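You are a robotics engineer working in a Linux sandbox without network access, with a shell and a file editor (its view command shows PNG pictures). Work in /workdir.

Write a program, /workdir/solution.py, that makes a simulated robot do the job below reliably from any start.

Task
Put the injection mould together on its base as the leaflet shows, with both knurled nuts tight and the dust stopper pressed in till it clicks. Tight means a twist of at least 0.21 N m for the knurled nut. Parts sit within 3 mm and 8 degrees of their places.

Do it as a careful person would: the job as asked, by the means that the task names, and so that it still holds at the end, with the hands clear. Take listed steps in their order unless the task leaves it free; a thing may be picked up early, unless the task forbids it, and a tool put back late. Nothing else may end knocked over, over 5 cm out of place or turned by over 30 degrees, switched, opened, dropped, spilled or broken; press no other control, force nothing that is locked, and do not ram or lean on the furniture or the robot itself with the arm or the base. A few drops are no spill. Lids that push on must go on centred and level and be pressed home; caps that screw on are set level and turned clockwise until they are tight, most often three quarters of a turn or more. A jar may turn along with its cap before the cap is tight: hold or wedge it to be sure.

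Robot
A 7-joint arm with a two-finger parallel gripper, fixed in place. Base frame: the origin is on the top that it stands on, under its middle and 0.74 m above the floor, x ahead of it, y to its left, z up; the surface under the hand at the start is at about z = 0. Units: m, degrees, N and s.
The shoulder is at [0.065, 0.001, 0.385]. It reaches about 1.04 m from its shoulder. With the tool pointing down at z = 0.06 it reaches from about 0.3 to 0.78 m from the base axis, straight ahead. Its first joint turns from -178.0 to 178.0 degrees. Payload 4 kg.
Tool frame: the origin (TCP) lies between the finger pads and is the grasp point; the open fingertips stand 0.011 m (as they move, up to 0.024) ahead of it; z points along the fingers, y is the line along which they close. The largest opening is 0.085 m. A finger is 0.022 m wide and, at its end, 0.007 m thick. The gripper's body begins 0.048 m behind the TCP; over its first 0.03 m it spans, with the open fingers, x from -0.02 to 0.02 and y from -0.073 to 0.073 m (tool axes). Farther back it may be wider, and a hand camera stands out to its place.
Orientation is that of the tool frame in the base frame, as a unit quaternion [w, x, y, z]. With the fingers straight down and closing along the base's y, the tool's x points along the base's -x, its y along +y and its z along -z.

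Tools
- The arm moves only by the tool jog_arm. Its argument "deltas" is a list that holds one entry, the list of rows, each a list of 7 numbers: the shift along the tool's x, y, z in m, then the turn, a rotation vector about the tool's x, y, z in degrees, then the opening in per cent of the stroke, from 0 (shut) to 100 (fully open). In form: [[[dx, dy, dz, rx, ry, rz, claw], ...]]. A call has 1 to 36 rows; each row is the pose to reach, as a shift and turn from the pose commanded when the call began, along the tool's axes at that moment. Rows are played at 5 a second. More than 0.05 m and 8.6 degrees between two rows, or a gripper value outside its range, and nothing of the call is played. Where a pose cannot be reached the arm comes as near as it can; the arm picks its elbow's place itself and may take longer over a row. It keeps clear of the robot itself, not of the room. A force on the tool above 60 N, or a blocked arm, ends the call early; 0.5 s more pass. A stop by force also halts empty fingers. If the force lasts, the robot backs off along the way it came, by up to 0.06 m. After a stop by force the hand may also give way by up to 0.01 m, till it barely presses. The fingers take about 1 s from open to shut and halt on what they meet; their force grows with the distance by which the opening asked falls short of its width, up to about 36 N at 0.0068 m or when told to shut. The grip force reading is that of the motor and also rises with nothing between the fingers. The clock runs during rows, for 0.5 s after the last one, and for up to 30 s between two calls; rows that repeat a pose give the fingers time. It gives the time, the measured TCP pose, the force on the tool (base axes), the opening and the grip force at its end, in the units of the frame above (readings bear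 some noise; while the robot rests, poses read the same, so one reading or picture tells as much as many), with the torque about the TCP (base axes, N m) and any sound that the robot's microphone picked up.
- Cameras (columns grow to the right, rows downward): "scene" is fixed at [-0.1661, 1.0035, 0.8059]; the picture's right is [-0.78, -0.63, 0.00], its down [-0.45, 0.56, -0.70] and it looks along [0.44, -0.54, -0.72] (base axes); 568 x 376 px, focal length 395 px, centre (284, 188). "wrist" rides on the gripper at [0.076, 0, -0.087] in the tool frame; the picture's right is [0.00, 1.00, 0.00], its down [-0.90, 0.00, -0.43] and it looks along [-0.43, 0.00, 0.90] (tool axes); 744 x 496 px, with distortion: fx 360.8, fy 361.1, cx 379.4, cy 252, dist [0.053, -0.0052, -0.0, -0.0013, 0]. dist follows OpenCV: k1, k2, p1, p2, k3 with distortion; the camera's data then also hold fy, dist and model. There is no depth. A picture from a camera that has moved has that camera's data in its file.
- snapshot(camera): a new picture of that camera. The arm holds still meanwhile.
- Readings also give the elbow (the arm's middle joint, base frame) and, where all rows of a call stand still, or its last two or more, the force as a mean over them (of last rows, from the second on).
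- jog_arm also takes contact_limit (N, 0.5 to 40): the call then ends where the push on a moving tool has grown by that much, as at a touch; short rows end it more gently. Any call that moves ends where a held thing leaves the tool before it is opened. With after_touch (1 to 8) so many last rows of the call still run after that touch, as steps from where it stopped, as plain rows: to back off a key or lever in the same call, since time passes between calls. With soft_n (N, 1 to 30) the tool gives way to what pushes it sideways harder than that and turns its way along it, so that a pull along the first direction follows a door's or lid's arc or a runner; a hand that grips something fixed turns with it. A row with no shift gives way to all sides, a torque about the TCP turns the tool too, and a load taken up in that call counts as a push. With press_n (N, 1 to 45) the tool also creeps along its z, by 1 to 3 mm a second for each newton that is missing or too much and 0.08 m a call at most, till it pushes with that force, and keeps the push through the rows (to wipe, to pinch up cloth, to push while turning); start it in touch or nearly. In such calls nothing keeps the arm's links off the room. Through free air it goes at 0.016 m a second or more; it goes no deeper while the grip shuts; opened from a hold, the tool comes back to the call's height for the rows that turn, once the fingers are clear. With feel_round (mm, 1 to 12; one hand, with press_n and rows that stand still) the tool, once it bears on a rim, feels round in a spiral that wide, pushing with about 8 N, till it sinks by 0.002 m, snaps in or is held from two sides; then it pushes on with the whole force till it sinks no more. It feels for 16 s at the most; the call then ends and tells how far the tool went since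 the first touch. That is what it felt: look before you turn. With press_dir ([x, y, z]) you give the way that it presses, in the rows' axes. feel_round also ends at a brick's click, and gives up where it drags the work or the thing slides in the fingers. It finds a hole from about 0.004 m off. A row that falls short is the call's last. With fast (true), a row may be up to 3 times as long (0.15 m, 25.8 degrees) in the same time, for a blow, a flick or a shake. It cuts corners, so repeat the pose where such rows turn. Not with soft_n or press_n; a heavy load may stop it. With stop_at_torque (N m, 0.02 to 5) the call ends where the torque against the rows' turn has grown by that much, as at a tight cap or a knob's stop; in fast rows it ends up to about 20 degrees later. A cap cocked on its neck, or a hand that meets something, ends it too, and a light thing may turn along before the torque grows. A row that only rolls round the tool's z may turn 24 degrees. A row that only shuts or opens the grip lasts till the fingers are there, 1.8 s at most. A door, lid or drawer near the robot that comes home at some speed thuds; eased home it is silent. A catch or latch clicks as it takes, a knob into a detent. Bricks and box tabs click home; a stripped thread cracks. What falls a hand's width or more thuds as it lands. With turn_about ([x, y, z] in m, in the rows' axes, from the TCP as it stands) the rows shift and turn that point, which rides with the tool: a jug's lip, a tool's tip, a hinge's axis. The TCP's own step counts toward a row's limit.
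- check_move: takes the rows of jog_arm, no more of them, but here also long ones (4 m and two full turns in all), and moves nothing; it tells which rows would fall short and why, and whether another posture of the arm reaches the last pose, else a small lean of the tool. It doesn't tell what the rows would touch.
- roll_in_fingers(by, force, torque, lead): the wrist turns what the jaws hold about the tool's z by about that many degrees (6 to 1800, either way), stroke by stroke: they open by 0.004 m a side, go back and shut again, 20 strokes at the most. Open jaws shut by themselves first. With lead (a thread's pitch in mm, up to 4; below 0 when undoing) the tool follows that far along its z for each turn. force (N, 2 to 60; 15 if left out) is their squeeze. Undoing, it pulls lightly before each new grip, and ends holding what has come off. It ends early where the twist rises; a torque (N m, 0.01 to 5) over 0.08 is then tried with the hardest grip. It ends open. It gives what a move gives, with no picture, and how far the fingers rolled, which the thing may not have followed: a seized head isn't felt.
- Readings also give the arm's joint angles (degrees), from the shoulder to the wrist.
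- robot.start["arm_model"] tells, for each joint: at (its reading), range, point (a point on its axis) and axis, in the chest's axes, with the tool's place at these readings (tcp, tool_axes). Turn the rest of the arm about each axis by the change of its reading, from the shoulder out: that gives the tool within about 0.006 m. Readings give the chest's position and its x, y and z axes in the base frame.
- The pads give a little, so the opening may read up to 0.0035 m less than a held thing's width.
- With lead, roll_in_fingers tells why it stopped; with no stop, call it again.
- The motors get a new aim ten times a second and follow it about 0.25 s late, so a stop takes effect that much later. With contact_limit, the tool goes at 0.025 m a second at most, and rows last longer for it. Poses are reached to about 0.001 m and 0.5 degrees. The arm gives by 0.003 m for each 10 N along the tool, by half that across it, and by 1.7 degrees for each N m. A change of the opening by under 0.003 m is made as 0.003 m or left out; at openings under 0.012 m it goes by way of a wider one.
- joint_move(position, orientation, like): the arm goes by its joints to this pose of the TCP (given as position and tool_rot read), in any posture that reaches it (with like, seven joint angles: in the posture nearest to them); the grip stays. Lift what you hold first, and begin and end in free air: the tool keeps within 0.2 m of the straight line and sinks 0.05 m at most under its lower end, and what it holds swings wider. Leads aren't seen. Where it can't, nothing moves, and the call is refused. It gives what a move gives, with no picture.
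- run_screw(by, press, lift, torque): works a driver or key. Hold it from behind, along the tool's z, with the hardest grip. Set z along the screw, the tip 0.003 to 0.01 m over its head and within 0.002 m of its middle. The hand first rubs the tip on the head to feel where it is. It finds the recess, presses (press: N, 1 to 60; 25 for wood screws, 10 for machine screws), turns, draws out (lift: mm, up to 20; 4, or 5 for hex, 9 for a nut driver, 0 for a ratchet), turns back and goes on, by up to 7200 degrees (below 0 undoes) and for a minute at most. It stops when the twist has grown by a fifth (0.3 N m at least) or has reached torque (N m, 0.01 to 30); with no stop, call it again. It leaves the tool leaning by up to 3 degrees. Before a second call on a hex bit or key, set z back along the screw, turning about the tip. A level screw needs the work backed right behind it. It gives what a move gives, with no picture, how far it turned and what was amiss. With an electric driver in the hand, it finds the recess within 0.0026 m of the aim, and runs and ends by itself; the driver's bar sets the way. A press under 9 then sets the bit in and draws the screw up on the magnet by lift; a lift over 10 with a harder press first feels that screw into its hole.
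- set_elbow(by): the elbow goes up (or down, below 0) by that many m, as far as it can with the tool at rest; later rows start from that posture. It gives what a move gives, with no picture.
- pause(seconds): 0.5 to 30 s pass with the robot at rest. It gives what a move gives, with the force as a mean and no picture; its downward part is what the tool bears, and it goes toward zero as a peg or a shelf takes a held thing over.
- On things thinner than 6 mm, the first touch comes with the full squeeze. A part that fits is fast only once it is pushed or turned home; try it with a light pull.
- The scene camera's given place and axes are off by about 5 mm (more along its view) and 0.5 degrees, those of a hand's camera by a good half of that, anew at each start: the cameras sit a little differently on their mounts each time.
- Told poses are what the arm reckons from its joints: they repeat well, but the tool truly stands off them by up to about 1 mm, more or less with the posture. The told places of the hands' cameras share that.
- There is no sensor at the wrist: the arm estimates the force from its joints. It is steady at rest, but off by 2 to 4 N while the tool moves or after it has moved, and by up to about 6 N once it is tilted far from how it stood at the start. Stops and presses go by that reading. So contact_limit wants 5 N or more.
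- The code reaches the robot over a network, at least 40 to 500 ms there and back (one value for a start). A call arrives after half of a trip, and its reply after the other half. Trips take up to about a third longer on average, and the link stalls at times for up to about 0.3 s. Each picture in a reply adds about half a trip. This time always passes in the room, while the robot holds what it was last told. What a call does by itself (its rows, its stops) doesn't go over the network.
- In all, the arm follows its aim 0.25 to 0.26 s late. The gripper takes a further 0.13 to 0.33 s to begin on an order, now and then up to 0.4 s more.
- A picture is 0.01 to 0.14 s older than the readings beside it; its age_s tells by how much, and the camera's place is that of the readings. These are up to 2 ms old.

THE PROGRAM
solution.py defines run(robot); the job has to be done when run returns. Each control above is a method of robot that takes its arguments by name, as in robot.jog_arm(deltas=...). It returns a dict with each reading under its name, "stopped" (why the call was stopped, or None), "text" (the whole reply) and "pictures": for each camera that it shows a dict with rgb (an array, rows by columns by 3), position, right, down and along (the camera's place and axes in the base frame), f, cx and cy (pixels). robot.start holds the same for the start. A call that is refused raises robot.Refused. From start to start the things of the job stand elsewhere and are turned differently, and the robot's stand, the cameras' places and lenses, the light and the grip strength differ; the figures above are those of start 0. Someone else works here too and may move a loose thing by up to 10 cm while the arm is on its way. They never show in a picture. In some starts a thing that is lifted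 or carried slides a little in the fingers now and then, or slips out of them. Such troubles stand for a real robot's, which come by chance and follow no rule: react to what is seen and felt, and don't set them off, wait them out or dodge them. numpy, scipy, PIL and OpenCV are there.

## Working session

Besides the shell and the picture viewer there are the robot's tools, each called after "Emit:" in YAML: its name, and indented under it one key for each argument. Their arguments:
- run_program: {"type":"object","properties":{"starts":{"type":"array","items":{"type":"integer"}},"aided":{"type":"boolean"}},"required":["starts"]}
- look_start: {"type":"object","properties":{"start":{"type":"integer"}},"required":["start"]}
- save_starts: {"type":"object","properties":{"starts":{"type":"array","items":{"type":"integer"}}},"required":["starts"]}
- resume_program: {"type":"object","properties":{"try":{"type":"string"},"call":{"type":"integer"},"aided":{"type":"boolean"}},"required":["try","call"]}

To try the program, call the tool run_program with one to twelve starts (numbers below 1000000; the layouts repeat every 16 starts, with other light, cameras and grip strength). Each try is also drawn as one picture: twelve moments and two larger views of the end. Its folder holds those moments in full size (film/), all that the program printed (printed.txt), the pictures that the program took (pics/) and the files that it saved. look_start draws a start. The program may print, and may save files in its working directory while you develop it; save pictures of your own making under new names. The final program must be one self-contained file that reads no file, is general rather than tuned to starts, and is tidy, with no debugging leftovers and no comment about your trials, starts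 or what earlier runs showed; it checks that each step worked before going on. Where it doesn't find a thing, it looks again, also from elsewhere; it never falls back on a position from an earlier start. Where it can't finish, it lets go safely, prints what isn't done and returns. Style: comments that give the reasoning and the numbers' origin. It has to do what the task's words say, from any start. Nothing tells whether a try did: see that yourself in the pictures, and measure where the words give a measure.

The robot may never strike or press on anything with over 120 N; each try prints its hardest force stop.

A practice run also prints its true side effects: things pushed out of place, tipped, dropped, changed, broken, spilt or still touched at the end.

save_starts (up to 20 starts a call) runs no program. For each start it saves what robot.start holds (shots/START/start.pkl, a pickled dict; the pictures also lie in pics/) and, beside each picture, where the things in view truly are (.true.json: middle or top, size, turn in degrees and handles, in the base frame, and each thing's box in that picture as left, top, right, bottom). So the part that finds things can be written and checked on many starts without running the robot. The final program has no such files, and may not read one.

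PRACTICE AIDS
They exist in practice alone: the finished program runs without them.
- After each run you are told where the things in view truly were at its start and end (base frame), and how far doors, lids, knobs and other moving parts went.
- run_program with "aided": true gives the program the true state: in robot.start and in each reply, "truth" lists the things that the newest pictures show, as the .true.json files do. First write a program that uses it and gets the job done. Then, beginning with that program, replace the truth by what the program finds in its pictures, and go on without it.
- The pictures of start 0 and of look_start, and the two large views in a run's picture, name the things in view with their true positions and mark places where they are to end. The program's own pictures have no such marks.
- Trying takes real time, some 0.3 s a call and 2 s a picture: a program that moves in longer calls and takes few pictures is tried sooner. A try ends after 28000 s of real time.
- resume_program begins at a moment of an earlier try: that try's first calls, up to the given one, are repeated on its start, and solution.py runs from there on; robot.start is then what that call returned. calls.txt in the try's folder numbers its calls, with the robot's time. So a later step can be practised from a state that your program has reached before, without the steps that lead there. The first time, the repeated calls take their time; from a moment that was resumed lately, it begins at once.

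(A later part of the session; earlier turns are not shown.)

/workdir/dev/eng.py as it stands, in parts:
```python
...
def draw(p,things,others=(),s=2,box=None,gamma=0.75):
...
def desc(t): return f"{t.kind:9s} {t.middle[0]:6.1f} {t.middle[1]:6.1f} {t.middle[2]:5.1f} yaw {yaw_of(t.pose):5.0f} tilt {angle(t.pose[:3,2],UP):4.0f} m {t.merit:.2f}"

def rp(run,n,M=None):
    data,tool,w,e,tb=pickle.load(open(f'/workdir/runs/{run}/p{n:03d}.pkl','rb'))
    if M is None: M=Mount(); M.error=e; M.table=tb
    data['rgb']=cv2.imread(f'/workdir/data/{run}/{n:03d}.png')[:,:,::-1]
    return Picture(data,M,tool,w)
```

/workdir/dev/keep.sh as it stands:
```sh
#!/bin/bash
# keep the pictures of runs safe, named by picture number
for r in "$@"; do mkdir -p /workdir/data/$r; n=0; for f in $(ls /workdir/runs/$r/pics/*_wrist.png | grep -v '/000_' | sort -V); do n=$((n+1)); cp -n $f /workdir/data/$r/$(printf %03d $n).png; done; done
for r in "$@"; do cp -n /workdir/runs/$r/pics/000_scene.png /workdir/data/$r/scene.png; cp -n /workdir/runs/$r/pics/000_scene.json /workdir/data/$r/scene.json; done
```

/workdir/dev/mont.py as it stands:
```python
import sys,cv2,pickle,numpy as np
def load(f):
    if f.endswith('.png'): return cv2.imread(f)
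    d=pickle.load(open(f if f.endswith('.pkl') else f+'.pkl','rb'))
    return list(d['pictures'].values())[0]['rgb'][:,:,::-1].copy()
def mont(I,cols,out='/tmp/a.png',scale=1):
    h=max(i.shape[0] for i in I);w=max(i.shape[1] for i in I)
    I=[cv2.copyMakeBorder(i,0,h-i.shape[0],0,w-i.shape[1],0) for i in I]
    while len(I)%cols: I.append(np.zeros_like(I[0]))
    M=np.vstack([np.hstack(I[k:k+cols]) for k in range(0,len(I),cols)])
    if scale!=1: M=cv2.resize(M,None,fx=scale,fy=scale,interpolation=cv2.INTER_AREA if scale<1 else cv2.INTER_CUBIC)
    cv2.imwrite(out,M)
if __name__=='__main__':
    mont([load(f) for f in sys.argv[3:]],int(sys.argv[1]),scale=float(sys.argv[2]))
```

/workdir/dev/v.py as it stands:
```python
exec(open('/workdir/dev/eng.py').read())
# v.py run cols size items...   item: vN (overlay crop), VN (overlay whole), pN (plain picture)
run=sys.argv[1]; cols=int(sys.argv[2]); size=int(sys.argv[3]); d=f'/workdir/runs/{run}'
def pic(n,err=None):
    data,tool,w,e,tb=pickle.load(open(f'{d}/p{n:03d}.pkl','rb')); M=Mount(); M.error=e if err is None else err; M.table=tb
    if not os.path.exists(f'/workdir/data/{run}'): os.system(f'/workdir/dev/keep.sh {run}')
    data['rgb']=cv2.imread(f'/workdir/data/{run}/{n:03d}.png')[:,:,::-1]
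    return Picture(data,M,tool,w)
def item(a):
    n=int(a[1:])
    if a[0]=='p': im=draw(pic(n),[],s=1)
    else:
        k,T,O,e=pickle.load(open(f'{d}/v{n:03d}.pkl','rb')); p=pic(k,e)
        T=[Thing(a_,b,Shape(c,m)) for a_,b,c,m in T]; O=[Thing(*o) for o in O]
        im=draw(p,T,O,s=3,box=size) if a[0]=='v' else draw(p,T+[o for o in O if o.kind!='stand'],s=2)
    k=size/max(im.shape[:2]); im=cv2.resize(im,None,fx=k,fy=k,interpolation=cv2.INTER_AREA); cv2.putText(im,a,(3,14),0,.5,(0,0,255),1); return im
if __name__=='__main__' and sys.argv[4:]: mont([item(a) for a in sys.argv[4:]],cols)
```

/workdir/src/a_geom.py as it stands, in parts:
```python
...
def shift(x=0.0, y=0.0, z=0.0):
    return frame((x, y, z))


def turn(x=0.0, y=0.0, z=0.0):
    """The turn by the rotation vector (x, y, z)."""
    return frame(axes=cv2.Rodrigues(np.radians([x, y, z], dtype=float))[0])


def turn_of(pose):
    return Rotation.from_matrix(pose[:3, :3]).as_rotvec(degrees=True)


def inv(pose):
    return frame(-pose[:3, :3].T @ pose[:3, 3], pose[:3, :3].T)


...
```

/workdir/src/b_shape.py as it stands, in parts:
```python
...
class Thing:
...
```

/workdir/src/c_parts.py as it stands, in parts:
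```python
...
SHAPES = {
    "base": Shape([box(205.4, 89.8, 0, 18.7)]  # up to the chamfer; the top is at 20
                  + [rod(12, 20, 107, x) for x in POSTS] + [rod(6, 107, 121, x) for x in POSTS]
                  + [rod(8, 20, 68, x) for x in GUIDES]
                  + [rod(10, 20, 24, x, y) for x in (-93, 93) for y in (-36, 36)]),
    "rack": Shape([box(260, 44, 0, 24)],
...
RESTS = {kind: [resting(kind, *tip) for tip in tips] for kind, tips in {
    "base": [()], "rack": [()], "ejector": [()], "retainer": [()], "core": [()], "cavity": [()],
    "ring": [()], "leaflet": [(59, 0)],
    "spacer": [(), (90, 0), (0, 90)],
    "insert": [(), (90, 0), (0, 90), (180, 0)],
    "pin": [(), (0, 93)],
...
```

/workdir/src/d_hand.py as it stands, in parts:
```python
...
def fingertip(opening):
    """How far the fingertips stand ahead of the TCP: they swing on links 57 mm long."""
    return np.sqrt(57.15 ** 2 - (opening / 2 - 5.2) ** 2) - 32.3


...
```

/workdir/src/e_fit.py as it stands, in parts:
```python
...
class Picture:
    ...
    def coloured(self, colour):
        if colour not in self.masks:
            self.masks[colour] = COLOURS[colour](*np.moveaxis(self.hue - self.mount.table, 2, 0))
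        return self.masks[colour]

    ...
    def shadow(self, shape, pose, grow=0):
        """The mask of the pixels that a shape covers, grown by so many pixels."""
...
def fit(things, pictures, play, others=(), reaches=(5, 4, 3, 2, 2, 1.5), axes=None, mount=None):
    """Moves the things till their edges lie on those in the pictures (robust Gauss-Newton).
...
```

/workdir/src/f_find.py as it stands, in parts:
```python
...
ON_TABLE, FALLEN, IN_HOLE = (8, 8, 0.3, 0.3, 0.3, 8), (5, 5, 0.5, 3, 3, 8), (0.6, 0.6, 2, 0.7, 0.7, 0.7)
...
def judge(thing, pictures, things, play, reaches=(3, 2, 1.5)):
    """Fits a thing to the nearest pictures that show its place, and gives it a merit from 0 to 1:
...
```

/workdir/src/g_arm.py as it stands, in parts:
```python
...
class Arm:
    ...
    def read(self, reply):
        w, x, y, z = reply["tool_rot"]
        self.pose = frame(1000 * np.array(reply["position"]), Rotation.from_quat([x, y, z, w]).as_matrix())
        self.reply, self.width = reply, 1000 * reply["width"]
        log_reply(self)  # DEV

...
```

```bash
cd /workdir && for r in runs/01[5-8]*; do grep -H -B2 'left the tool' $r/log.txt 2>/dev/null | grep '\. t ' | sed -E 's/ T \[[^]]*\]//; s/ q \[[^]]*\]//; s/runs\///; s/log.txt//' | tr -s ' ' | cut -c1-150; done; grep -v '^      \. miss' runs/018_start2/log.txt | awk '/===== spacer \(70/{f=1} f' | head -48 | sed -E 's/ T \[[^]]*\]//' | tr -s ' ' | cut -c1-170
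```

```text
015_start7/- . t 733.8 p [406.6 185.2 145. ] F [-1.3, 0.5, 2.0] w 28.7 g 41.0 
015_start7/: . t 736.9 p [460.1 147.7 147.9] F [0.1, 1.0, 2.2] w 0.0 g 29.1 out of reach, approached as far as the arm can: row 11 (row 11: joint 7 at
017_start0/: . t 79.8 p [ 49.2 678.6 117.9] F [-2.3, 2.0, 1.3] w 2.7 g 1.1 stopped in row 7: the held thing left the tool; the commanded pose is now t
017_start0/: . t 79.8 p [ 49.2 678.6 117.9] F [-2.3, 2.0, 1.3] w 2.7 g 1.1 stopped in row 7: the held thing left the tool; the commanded pose is now t
017_start0/- . t 319.6 p [398.9 371.8 97. ] F [-0.5, -0.9, 0.1] w 6.0 g 34.1 
017_start0/: . t 321.4 p [398.4 372.4 116.9] F [-0.7, 0.1, 0.0] w 0.0 g 26.6 stopped in row 6: the held thing left the tool; the commanded pose is now
017_start0/: . t 321.4 p [398.4 372.4 116.9] F [-0.7, 0.1, 0.0] w 0.0 g 26.6 stopped in row 6: the held thing left the tool; the commanded pose is now
017_start5/- . t 348.1 p [ 503.2 -168.9 89.6] F [15.3, -2.0, -35.9] w 56.3 g 32.7 
017_start5/- . t 348.1 p [ 503.2 -168.9 89.6] F [15.3, -2.0, -35.9] w 56.3 g 32.7 
017_start5/: . t 349.4 p [ 499.7 -169.6 163.9] F [-1.2, 0.8, -0.2] w 11.2 g 1.4 stopped in row 3: the held thing left the tool; the commanded pose is 
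017_start5/: . t 349.4 p [ 499.7 -169.6 163.9] F [-1.2, 0.8, -0.2] w 11.2 g 1.4 stopped in row 3: the held thing left the tool; the commanded pose is 
018_start0/- . t 109.6 p [ 4.2 630.5 80. ] F [-0.6, 0.2, -2.1] w 55.9 g 35.5 
018_start0/: . t 110.8 p [ 4.8 631.1 110.2] F [-1.5, 1.1, -0.2] w 25.7 g 1.5 stopped in row 2: the held thing left the tool; the commanded pose is now
018_start0/: . t 110.8 p [ 4.8 631.1 110.2] F [-1.5, 1.1, -0.2] w 25.7 g 1.5 stopped in row 2: the held thing left the tool; the commanded pose is now
018_start0/: . t 235.6 p [ 54. 611.8 140.2] F [-2.4, 0.5, -0.9] w 12.1 g 1.5 stopped in row 4: the held thing left the tool; the commanded pose is now
018_start0/: . t 235.6 p [ 54. 611.8 140.2] F [-2.4, 0.5, -0.9] w 12.1 g 1.5 stopped in row 4: the held thing left the tool; the commanded pose is now
018_start0/- . t 417.4 p [376.1 295.8 96.2] F [-1.2, -0.5, 0.3] w 6.0 g 34.2 
018_start0/: . t 419.3 p [376.3 295.7 116.5] F [-1.7, 1.7, 0.6] w 0.0 g 28.9 stopped in row 6: the held thing left the tool; the commanded pose is now
018_start0/: . t 419.3 p [376.3 295.7 116.5] F [-1.7, 1.7, 0.6] w 0.0 g 28.9 stopped in row 6: the held thing left the tool; the commanded pose is now
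018_start0/: . t 526.8 p [140.9 397. 162.2] F [-1.4, 0.6, 0.2] w 16.3 g 1.1 stopped in row 4: the held thing left the tool; the commanded pose is now 
018_start0/: . t 526.8 p [140.9 397. 162.2] F [-1.4, 0.6, 0.2] w 16.3 g 1.1 stopped in row 4: the held thing left the tool; the commanded pose is now 
018_start0/: . t 573.2 p [127.5 393.1 159.3] F [-1.5, -2.3, 1.2] w 14.5 g 0.7 stopped in row 3: the held thing left the tool; the commanded pose is no
018_start0/: . t 573.2 p [127.5 393.1 159.3] F [-1.5, -2.3, 1.2] w 14.5 g 0.7 stopped in row 3: the held thing left the tool; the commanded pose is no
018_start0/- . t 1881.4 p [231.7 416. 162.4] F [-3.2, 1.1, 0.2] w 20.4 g 35.7 
018_start0/: . t 1887.0 p [229.7 411.7 164.6] F [-4.8, 1.7, 3.8] w 0.0 g 27.8 the tool went since the first touch: [-0.0022, -0.0046, 0.0024]|stopped 
018_start2/- . t 153.1 p [365.1 396. 60.3] F [1.5, 1.2, 0.3] w 56.0 g 35.2 
018_start2/: . t 155.0 p [365.1 396.5 79.8] F [0.3, 1.5, -0.3] w 45.6 g 0.0 stopped in row 6: the held thing left the tool; the commanded pose is now 
018_start2/: . t 155.0 p [365.1 396.5 79.8] F [0.3, 1.5, -0.3] w 45.6 g 0.0 stopped in row 6: the held thing left the tool; the commanded pose is now 
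018_start2/- . t 455.9 p [ 358.8 -114.2 97.4] F [1.2, 0.9, 0.7] w 6.1 g 34.4 
018_start2/: . t 457.5 p [ 358.4 -114.5 117. ] F [0.4, 1.6, -0.2] w 0.0 g 27.2 stopped in row 6: the held thing left the tool; the commanded pose is n
018_start2/: . t 457.5 p [ 358.4 -114.5 117. ] F [0.4, 1.6, -0.2] w 0.0 g 27.2 stopped in row 6: the held thing left the tool; the commanded pose is n
018_start4/- . t 306.3 p [ 721.1 -139.2 116.9] F [0.4, -0.5, -1.4] w 6.1 g 40.9 
018_start4/: . t 307.6 p [ 721.7 -139.3 147.2] F [-0.4, 0.4, 0.4] w 0.0 g 30.7 stopped in row 2: the held thing left the tool; the commanded pose is n
018_start4/: . t 307.6 p [ 721.7 -139.3 147.2] F [-0.4, 0.4, 0.4] w 0.0 g 30.7 stopped in row 2: the held thing left the tool; the commanded pose is n
===== spacer (70, 0, 20)
 . t 102.6 p [417.5 83.8 150.1] F [1.7, 0.7, 0.1] w 85.1 g 0.1 q [ 18 32 7 121 -9 27 40] 
 plan spacer 673.8 416.5 26.0 yaw 137 tilt 0 m 0.77 (array([724.24, 46.83, 58.17, -30.17, 0.09, 89.89]), 56, 68)
 . t 107.0 p [643. 445.4 117.3] F [-0.4, 0.0, 1.3] w 85.1 g 0.0 q [50 82 6 19 25 82 83] 
 . picture 21
 refit cavity 683.7 209.0 9.0 yaw 47 tilt 0 m 0.85 moved [-0.25 0.25 -0.03]
 refit ejector 848.4 207.2 6.0 yaw 92 tilt 0 m 0.87 moved [-0.59 0.55 -0.05]
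 refit spring 590.0 130.7 14.7 yaw 0 tilt 0 m 0.59 moved [-0.31 0.31 -0.01]
 refit spacer 673.9 416.2 25.9 yaw 137 tilt 0 m 0.87 moved [ 0.08 -0.27 -0.05]
 . view 8
 plan spacer 673.9 416.2 25.9 yaw 137 tilt 0 m 0.87 (array([724.47, 46.85, 58.1 , -30.26, 0.17, 89.75]), 56, 68)
 . t 108.8 p [643.2 445.5 119.1] F [-0.1, 0.4, 0.5] w 85.1 g 0.1 q [50 82 6 19 25 82 83] 
 . t 110.6 p [643.2 445.5 119. ] F [-0.1, 0.4, 0.5] w 68.5 g 0.1 q [50 82 6 19 25 82 83] 
 . t 114.1 p [667. 423.2 63.5] F [-1.3, 1.1, 1.6] w 68.5 g 0.1 q [48 87 6 18 25 78 84] 
 . t 115.7 p [668.6 421.5 58.6] F [-0.2, 0.5, 2.9] w 68.5 g 0.0 q [47 87 6 17 25 77 84] 
 . picture 22
 refit spacer 674.3 416.1 26.0 yaw 137 tilt 0 m 0.77 moved [ 0.38 -0.12 0.04]
 last look 1.0 0 0.77
 . t 118.4 p [668.6 421.7 58.7] F [-0.4, 0.5, 2.9] w 56.0 g 35.7 q [48 87 6 17 25 77 84] 
 grasp 56.0 tilt 30
 . t 120.3 p [669. 421.3 77.4] F [1.3, 1.2, 0.3] w 55.7 g 31.7 q [47 85 6 18 25 78 84] 
 . t 121.4 p [669.1 421.3 108.9] F [-0.3, -0.3, -0.6] w 55.7 g 31.8 q [48 82 6 20 25 79 85] 
 . picture 23
 held poor 0.22
 held 0.58 [43.39 -0.07 48.61] moved [20.97 -0.07 -6.29] [ 0.07 23.37 -0.16]
 . view 9
 . t 126.1 p [346.1 429.3 93.9] F [0.4, 1.0, 0.2] w 55.7 g 31.6 q [80 79 11 49 25 93 38] 
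 . picture 24
 held 0.58 [43.22 -0.08 48.56] moved [-0.17 -0. -0.05] [-0.01 0.1 0.02]
 . view 10
 refit rack 337.4 -133.5 11.9 yaw 52 tilt 0 m 0.50 moved [-2.25 4.19 -0.2 ]
 refit cavity 681.1 210.9 8.9 yaw 47 tilt 0 m 0.59 moved [-2.54 1.94 -0.12]
 refit ejector 845.9 208.6 5.9 yaw 92 tilt 0 m 0.18 moved [-2.5 1.39 -0.12]
 gone ejector 845.9 208.6 5.9 yaw 92 tilt 0 m 0.18
 refit insert 245.5 -19.1 9.8 yaw 136 tilt 0 m 0.59 moved [-0.05 5.04 -0.18]
 refit insert 312.3 21.9 9.9 yaw 118 tilt 0 m 0.59 moved [ 0.44 4.66 -0.15]
 refit nut 317.0 97.7 7.8 yaw -0 tilt 0 m 0.65 moved [-0.38 2.21 -0.07]
 refit core 540.6 388.3 10.0 yaw 154 tilt 0 m 0.75 moved [-0.32 0.32 -0.08]
 refit pin 358.4 -114.4 48.3 yaw 52 tilt 0 m 0.52 moved [ 0.1 0.01 -0.02]
 refit pin 333.6 -145.6 48.3 yaw 52 tilt 0 m 0.44 moved [0.26 0.03 0. ]
 refit stopper 373.8 33.7 10.0 yaw 180 tilt 179 m 0.64 moved [ 0.93 0.81 -0.24]
 . t 128.6 p [346.1 428.5 73.2] F [-0.3, 0.5, 2.1] w 55.7 g 31.9 q [80 81 11 47 25 92 38] 
 . t 130.4 p [345.7 430.1 69.1] F [-1.1, 1.5, 3.2] w 55.7 g 32.0 q [80 82 11 46 25 93 38] stopped in row 6: the force on the tool changed by as much as was asked; the com
 . t 130.4 p [345.7 430.1 69.1] F [-1.1, 1.5, 3.2] w 55.7 g 32.0 q [80 82 11 46 25 93 38] stopped in row 6: the force on the tool changed by as much as was asked; the com
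 . t 131.7 p [345.7 429.5 69.2] F [-0.3, 2.2, 2.4] w 55.7 g 31.8 q [80 82 11 46 25 93 38] 
 set down 5.6 spacer 352.4 418.5 31.5 yaw 120 tilt 0 m 0.77
 . t 132.7 p [345.8 428.8 69.1] F [-0.7, 2.3, 2.5] w 55.7 g 31.8 q [80 82 11 46 25 93 38] 
 . t 134.4 p [345.8 428.5 69. ] F [-0.4, 1.5, 2.4] w 68.8 g 0.1 q [80 82 11 46 25 93 38] 
```

```bash
cd /workdir && python - <<'E'
import pickle,json
d=pickle.load(open('shots/0/start.pkl','rb'))
for j in d['arm_model']['joints'] if isinstance(d['arm_model'],dict) and 'joints' in d['arm_model'] else [d['arm_model']]: print(j)
for s in range(16):
    R={}
    for c in ('scene','wrist'):
        for t in json.load(open(f'shots/{s}/pics/000_{c}.true.json'))['things']:
            if t['name'] in('dust stopper','sprue bush'): R[t['name']]=(t['centre'],t.get('tilt'))
    print(s,R)
E
```

```text
{'at': [96.14, 30.92, 5.57, 78.45, -3.05, 70.78, 89.69], 'range': [[-175.0, 175.0], [-126.0, 126.0], [-175.0, 175.0], [2.0, 145.0], [-175.0, 175.0], [-117.0, 117.0], [-175.0, 175.0]], 'point': [[0.06, 0.0, -0.1283], [0.0653, 0.0006, 0.0], [0.0601, 0.1087, 0.1805], [0.0422, 0.2161, 0.3607], [0.0346, 0.4127, 0.2917], [0.0338, 0.5127, 0.2568], [0.0335, 0.5127, 0.0894]], 'axis': [[0.0, 0.0, 1.0], [-0.9943, -0.107, 0.0], [0.055, -0.5109, -0.8579], [-0.9985, -0.0237, -0.0499], [0.006, -0.9442, 0.3293], [-1.0, -0.0062, 0.0003], [0.0003, 0.0002, 1.0]], 'slides': [False, False, False, False, False, False, False], 'tcp': [0.0335, 0.5127, -0.0527], 'tool_axes': [[-1.0, -0.0008, 0.0003], [-0.0008, 1.0, -0.0002], [-0.0003, -0.0002, -1.0]]}
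0 {'sprue bush': ([0.387, 0.447, 0.017], 0)}
1 {'sprue bush': ([0.64, 0.323, 0.017], 0)}
2 {'sprue bush': ([0.48, -0.178, 0.017], 0)}
3 {'sprue bush': ([0.694, -0.014, 0.017], 0)}
4 {'sprue bush': ([0.539, -0.069, 0.017], 0)}
5 {'sprue bush': ([0.653, -0.165, 0.017], 0)}
6 {'sprue bush': ([0.469, -0.208, 0.017], 0)}
7 {'sprue bush': ([0.637, 0.413, 0.017], 0)}
8 {'sprue bush': ([0.589, -0.011, 0.017], 0)}
9 {'sprue bush': ([0.533, 0.451, 0.017], 0)}
10 {'sprue bush': ([0.834, 0.338, 0.017], 0)}
11 {'sprue bush': ([0.575, 0.068, 0.012], 66)}
12 {'sprue bush': ([0.391, -0.086, 0.017], 0)}
13 {'sprue bush': ([0.379, 0.443, 0.017], 0)}
14 {'sprue bush': ([0.716, 0.428, 0.017], 0)}
15 {'sprue bush': ([0.424, -0.262, 0.011], 66)}
```

```bash
cd /workdir && python dev/v.py 018_start2 3 500 p22 V9 V10
```

```text
(no output)
```

View /tmp/a.png

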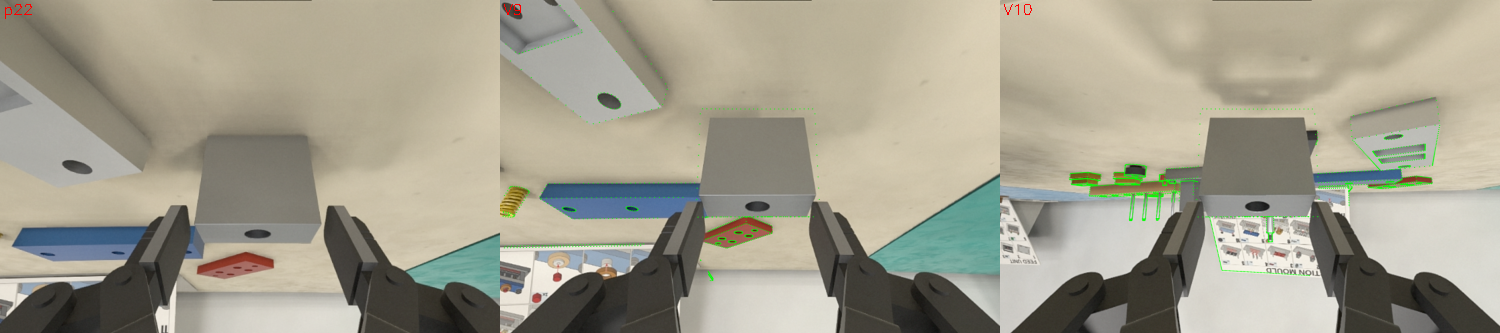

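```bash
cd /workdir && cat > dev/h1.py <<'E'
exec(open('/workdir/dev/eng.py').read())
run='018_start2'
k,TT,O,e=pickle.load(open(f'runs/{run}/v009.pkl','rb')); p=rp(run,k); tool=p.tool
others=[Thing(*o) for o in O]
wrong=inv(tool)@TT[0][1]
before=turn(0,-23.37,0)@wrong; before[:3,3]=wrong[:3,3]-np.array([20.97,-0.07,-6.29])
def fitted(grip,play,reaches=(5,4,3,2,2,1.5)):
    part=Thing('spacer',tool@grip); return fit([part],[p],play,others,reaches,axes=tool[:3,:3])[0],inv(tool)@part.pose
pinch=shift(z=fingertip(56)-5); R=[]
t0=time.time()
for x,z,sw in itertools.product(range(-12,13,4),(-4,0,5),range(-30,31,10)):
    q,g=fitted(shift(x,0,z)@pinch@turn(y=sw)@inv(pinch)@before,(3,.5,2,.3,5,.5))
    d=inv(pinch)@g@inv(before)@pinch
    m=p.shadow(SHAPES['spacer'],tool@g)&~p.shadow(p.hand,tool,1)
    R.append((round(q,2),*d[[0,2],3].round(1),turn_of(d)[1].round(0),round(p.coloured('table')[m].mean(),2),round(p.coloured('grey')[m].mean(),2),x,z,sw))
print(time.time()-t0)
for r in sorted(R,reverse=True)[:22]: print(*r)
E
OMP_NUM_THREADS=1 python dev/h1.py; grep -h 'held ' runs/01[78]*/log.txt | tr -d '[]' | awk '$2!="poor" && ($7*$7+$9*$9>4 || $11*$11>9){print $2,$7,$9,$11}'
```

```text
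1.5119946002960205
0.59 10.3 1.5 23.0 0.7 0.29 12 0 20
0.59 7.0 5.9 23.0 0.67 0.32 8 5 20
0.57 12.9 5.6 2.0 0.66 0.33 12 5 0
0.49 -12.4 -4.2 30.0 0.58 0.31 -12 -4 30
0.42 8.8 5.1 28.0 0.69 0.3 8 5 30
0.37 12.9 0.1 29.0 0.73 0.27 12 0 30
0.36 9.9 5.4 -9.0 0.6 0.36 12 5 -10
0.35 8.1 4.5 -18.0 0.54 0.39 8 5 -20
0.35 7.3 0.1 9.0 0.64 0.32 8 0 10
0.34 5.9 2.7 11.0 0.64 0.33 4 5 10
0.33 3.6 1.2 -0.0 0.56 0.35 4 0 0
0.32 9.5 -0.8 -22.0 0.52 0.38 8 0 -20
0.32 8.9 4.0 -13.0 0.57 0.37 8 5 -10
0.32 4.3 4.9 -31.0 0.42 0.45 4 5 -30
0.32 4.3 -2.8 -7.0 0.54 0.34 4 -4 -10
0.32 1.7 3.5 -1.0 0.55 0.36 0 5 0
0.31 11.3 0.7 -12.0 0.59 0.35 12 0 -10
0.31 7.2 1.3 -29.0 0.46 0.42 8 0 -30
0.3 12.2 -3.9 -21.0 0.53 0.36 12 -4 -20
0.3 11.9 4.7 9.0 0.67 0.32 12 5 10
0.3 7.6 -3.6 1.0 0.6 0.32 8 -4 0
0.3 -5.0 -5.3 -32.0 0.5 0.35 -4 -4 -30
t 117.9 -2.3, 1.3
t 117.9 -2.3, 1.3
0.81 -2.97 3.89 0.1
t 116.9 -0.7, 0.0
t 116.9 -0.7, 0.0
t 156.2 -3.3, 2.1
0.16 0.04 -0.46 -31.72
0.8 -0.69 7.04 -1.03
0.65 0.8 13.97 11.97
t 163.1 -0.2, -1.9
t 122.5 -0.5, -1.9
t 79.9 -1.3, -2.6
t 97.1 -1.4, -0.4
t 79.8 -1.4, -1.8
0.7 -0.43 -0.13 -4.12
t 163.9 -1.2, -0.2
t 163.9 -1.2, -0.2
t 118.1 -0.7, -0.2
t 133.3 -0.4, 2.7
0.77 -2.43 -0.47 -2.38
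t 110.2 -1.5, -0.2
t 110.2 -1.5, -0.2
t 140.2 -2.4, -0.9
t 140.2 -2.4, -0.9
0.73 -0.17 2.6 0.07
t 116.5 -1.7, 0.6
t 116.5 -1.7, 0.6
t 162.2 -1.4, 0.2
t 162.2 -1.4, 0.2
t 159.3 -1.5, 1.2
t 159.3 -1.5, 1.2
t 117.4 -2.3, 1.6
0.62 2.69 0.24 1.17
t 141.4 -0.9, 0.4
0.51 -8.54 -0.72 -20.37
t 164.6 -4.8, 3.8
0.58 20.97 -6.29 23.37
t 79.8 0.3, -0.3
t 79.8 0.3, -0.3
t 117. 0.4, -0.2
t 117. 0.4, -0.2
t 119.4 -0.2, 0.6
t 118.1 -0.3, 0.6
t 147.2 -0.4, 0.4
t 147.2 -0.4, 0.4
```

```bash
cd /workdir && cat >> dev/h1.py <<'E'
ims=[]
for g in [before]+[fitted(shift(x,0,z)@pinch@turn(y=sw)@inv(pinch)@before,(3,.5,2,.3,5,.5))[1] for x,z,sw in((12,5,0),(12,0,20))]:
    im=draw(p,[Thing('spacer',tool@g)],s=3)[3*130:3*380,3*240:3*520]; ims.append(cv2.resize(im,None,fx=.6,fy=.6,interpolation=cv2.INTER_AREA))
mont(ims,3)
print(before)
E
OMP_NUM_THREADS=1 python dev/h1.py | tail -4
```

```text
[[ 0.87 -0.   -0.5  22.42]
 [-0.   -1.    0.   -0.  ]
 [-0.5  -0.   -0.87 54.9 ]
 [ 0.    0.    0.    1.  ]]
```

View /tmp/a.png

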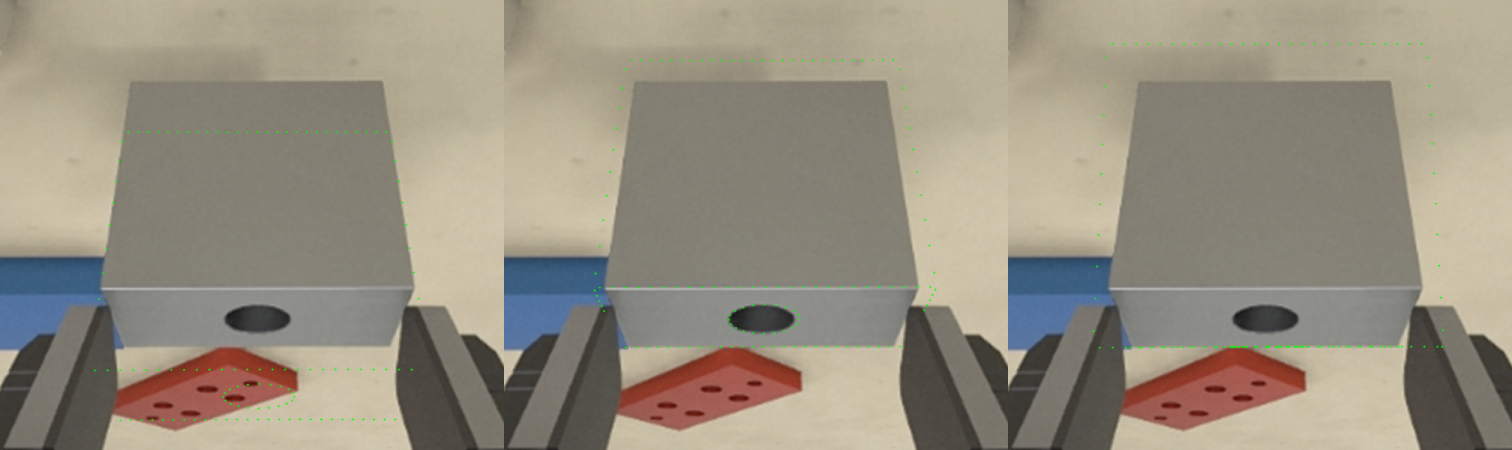

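```bash
cd /workdir && grep -v '^      \. \(t\|miss\)' runs/018_start4/log.txt | awk '/!! trouble the pin slipped/{f=1} f' | head -24 | tr -s ' ' | cut -c1-120; cat > dev/h2.py <<'E'
exec(open('/workdir/dev/eng.py').read())
run='018_start4'
L=pickle.load(open(f'runs/{run}/search059.pkl','rb'))
P=[rp(run,n) for n in (53,54,55,56)]
pin=Thing('pin',shift(632,-164)@turn(z=119)@RESTS['pin'][1])
ims=[]
for yaw in (119,-61):
    pin=Thing('pin',shift(632,-164)@turn(z=yaw)@RESTS['pin'][1])
    print(yaw,judge(pin,P,[],FALLEN,(6,4,3,2,1.5)),desc(pin),[round(fit([Thing('pin',pin.pose)],[p],[.01]*6,[],(1.5,))[0],2) for p in P])
    if yaw==119: ims+=[draw(p,[pin],s=4,box=370) for p in P]+[draw(p,[],s=1)[::2,::2] for p in P]
mont(ims,4)
E
OMP_NUM_THREADS=1 python dev/h2.py
```

```text
!! trouble the pin slipped from the fingers [ 721.7 -139.3 147.1] 308.9
 . picture 53
 . picture 54
 . picture 55
 search pin [ 721. -139. 98.] pictures to 55 []
 refit rack 714.9 -131.2 12.0 yaw -50 tilt 0 m 0.72 moved [-0.07 0.16 -0. ]
 refit spring 506.4 -343.4 14.7 yaw 0 tilt 0 m 0.67 moved [-0.02 0.39 -0. ]
 refit bush 538.9 -68.2 16.9 yaw -0 tilt 0 m 0.69 moved [-0.23 0.11 0. ]
 refit stopper 744.4 -367.6 9.9 yaw -0 tilt 0 m 0.61 moved [ 0.69 0.97 -0. ]
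 refit insert 592.2 -269.9 9.9 yaw 80 tilt 0 m 0.75 moved [ 0.11 -0.17 -0. ]
 refit nut 739.4 -270.5 7.8 yaw -0 tilt 0 m 0.74 moved [ 0.02 -0.08 -0.01]
 refit rack 715.3 -131.3 12.0 yaw -50 tilt 0 m 0.71 moved [ 0.43 -0.13 0.01]
 refit spring 507.2 -342.8 14.7 yaw 0 tilt 0 m 0.65 moved [ 0.76 0.6 -0.01]
 refit nut 464.1 -255.6 7.8 yaw -0 tilt 0 m 0.71 moved [ 0.71 0.71 -0.01]
 refit bush 539.4 -68.4 16.8 yaw -0 tilt 0 m 0.75 moved [ 0.48 -0.12 -0.01]
 refit stopper 744.3 -366.5 9.8 yaw -0 tilt 0 m 0.66 moved [-0.13 1.1 -0.01]
 refit insert 592.5 -269.5 9.8 yaw 80 tilt 0 m 0.73 moved [ 0.37 0.38 -0.01]
 refit nut 739.6 -270.4 7.8 yaw -0 tilt 0 m 0.69 moved [ 0.26 0.11 -0.01]
 refit ring 690.8 -451.6 5.9 yaw 0 tilt 0 m 0.80 moved [ 0.17 0.61 -0.02]
 refit rack 714.9 -131.1 12.0 yaw -50 tilt 0 m 0.76 moved [-0.4 0.19 0.01]
 refit spring 573.9 58.0 14.7 yaw -0 tilt 0 m 0.69 moved [-0.19 0.93 0. ]
 refit bush 538.8 -68.1 16.8 yaw -0 tilt 0 m 0.68 moved [-0.62 0.29 -0. ]
 refit nut 739.6 -270.2 7.8 yaw -0 tilt 0 m 0.61 moved [-0. 0.23 -0.01]
 refit pin 631.7 -163.9 4.8 yaw 119 tilt 95 m 0.39 moved [-0.97 0.35 -0. ]
119 0.3836948034582878 pin        631.6 -163.8   4.8 yaw   -60 tilt   91 m 0.38 [np.float64(0.41), np.float64(0.41), np.float64(0.33), np.float64(0.34)]
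-61 0.43378178064811246 pin        632.2 -164.1   4.8 yaw   119 tilt   95 m 0.43 [np.float64(0.43), np.float64(0.52), np.float64(0.37), np.float64(0.39)]
```

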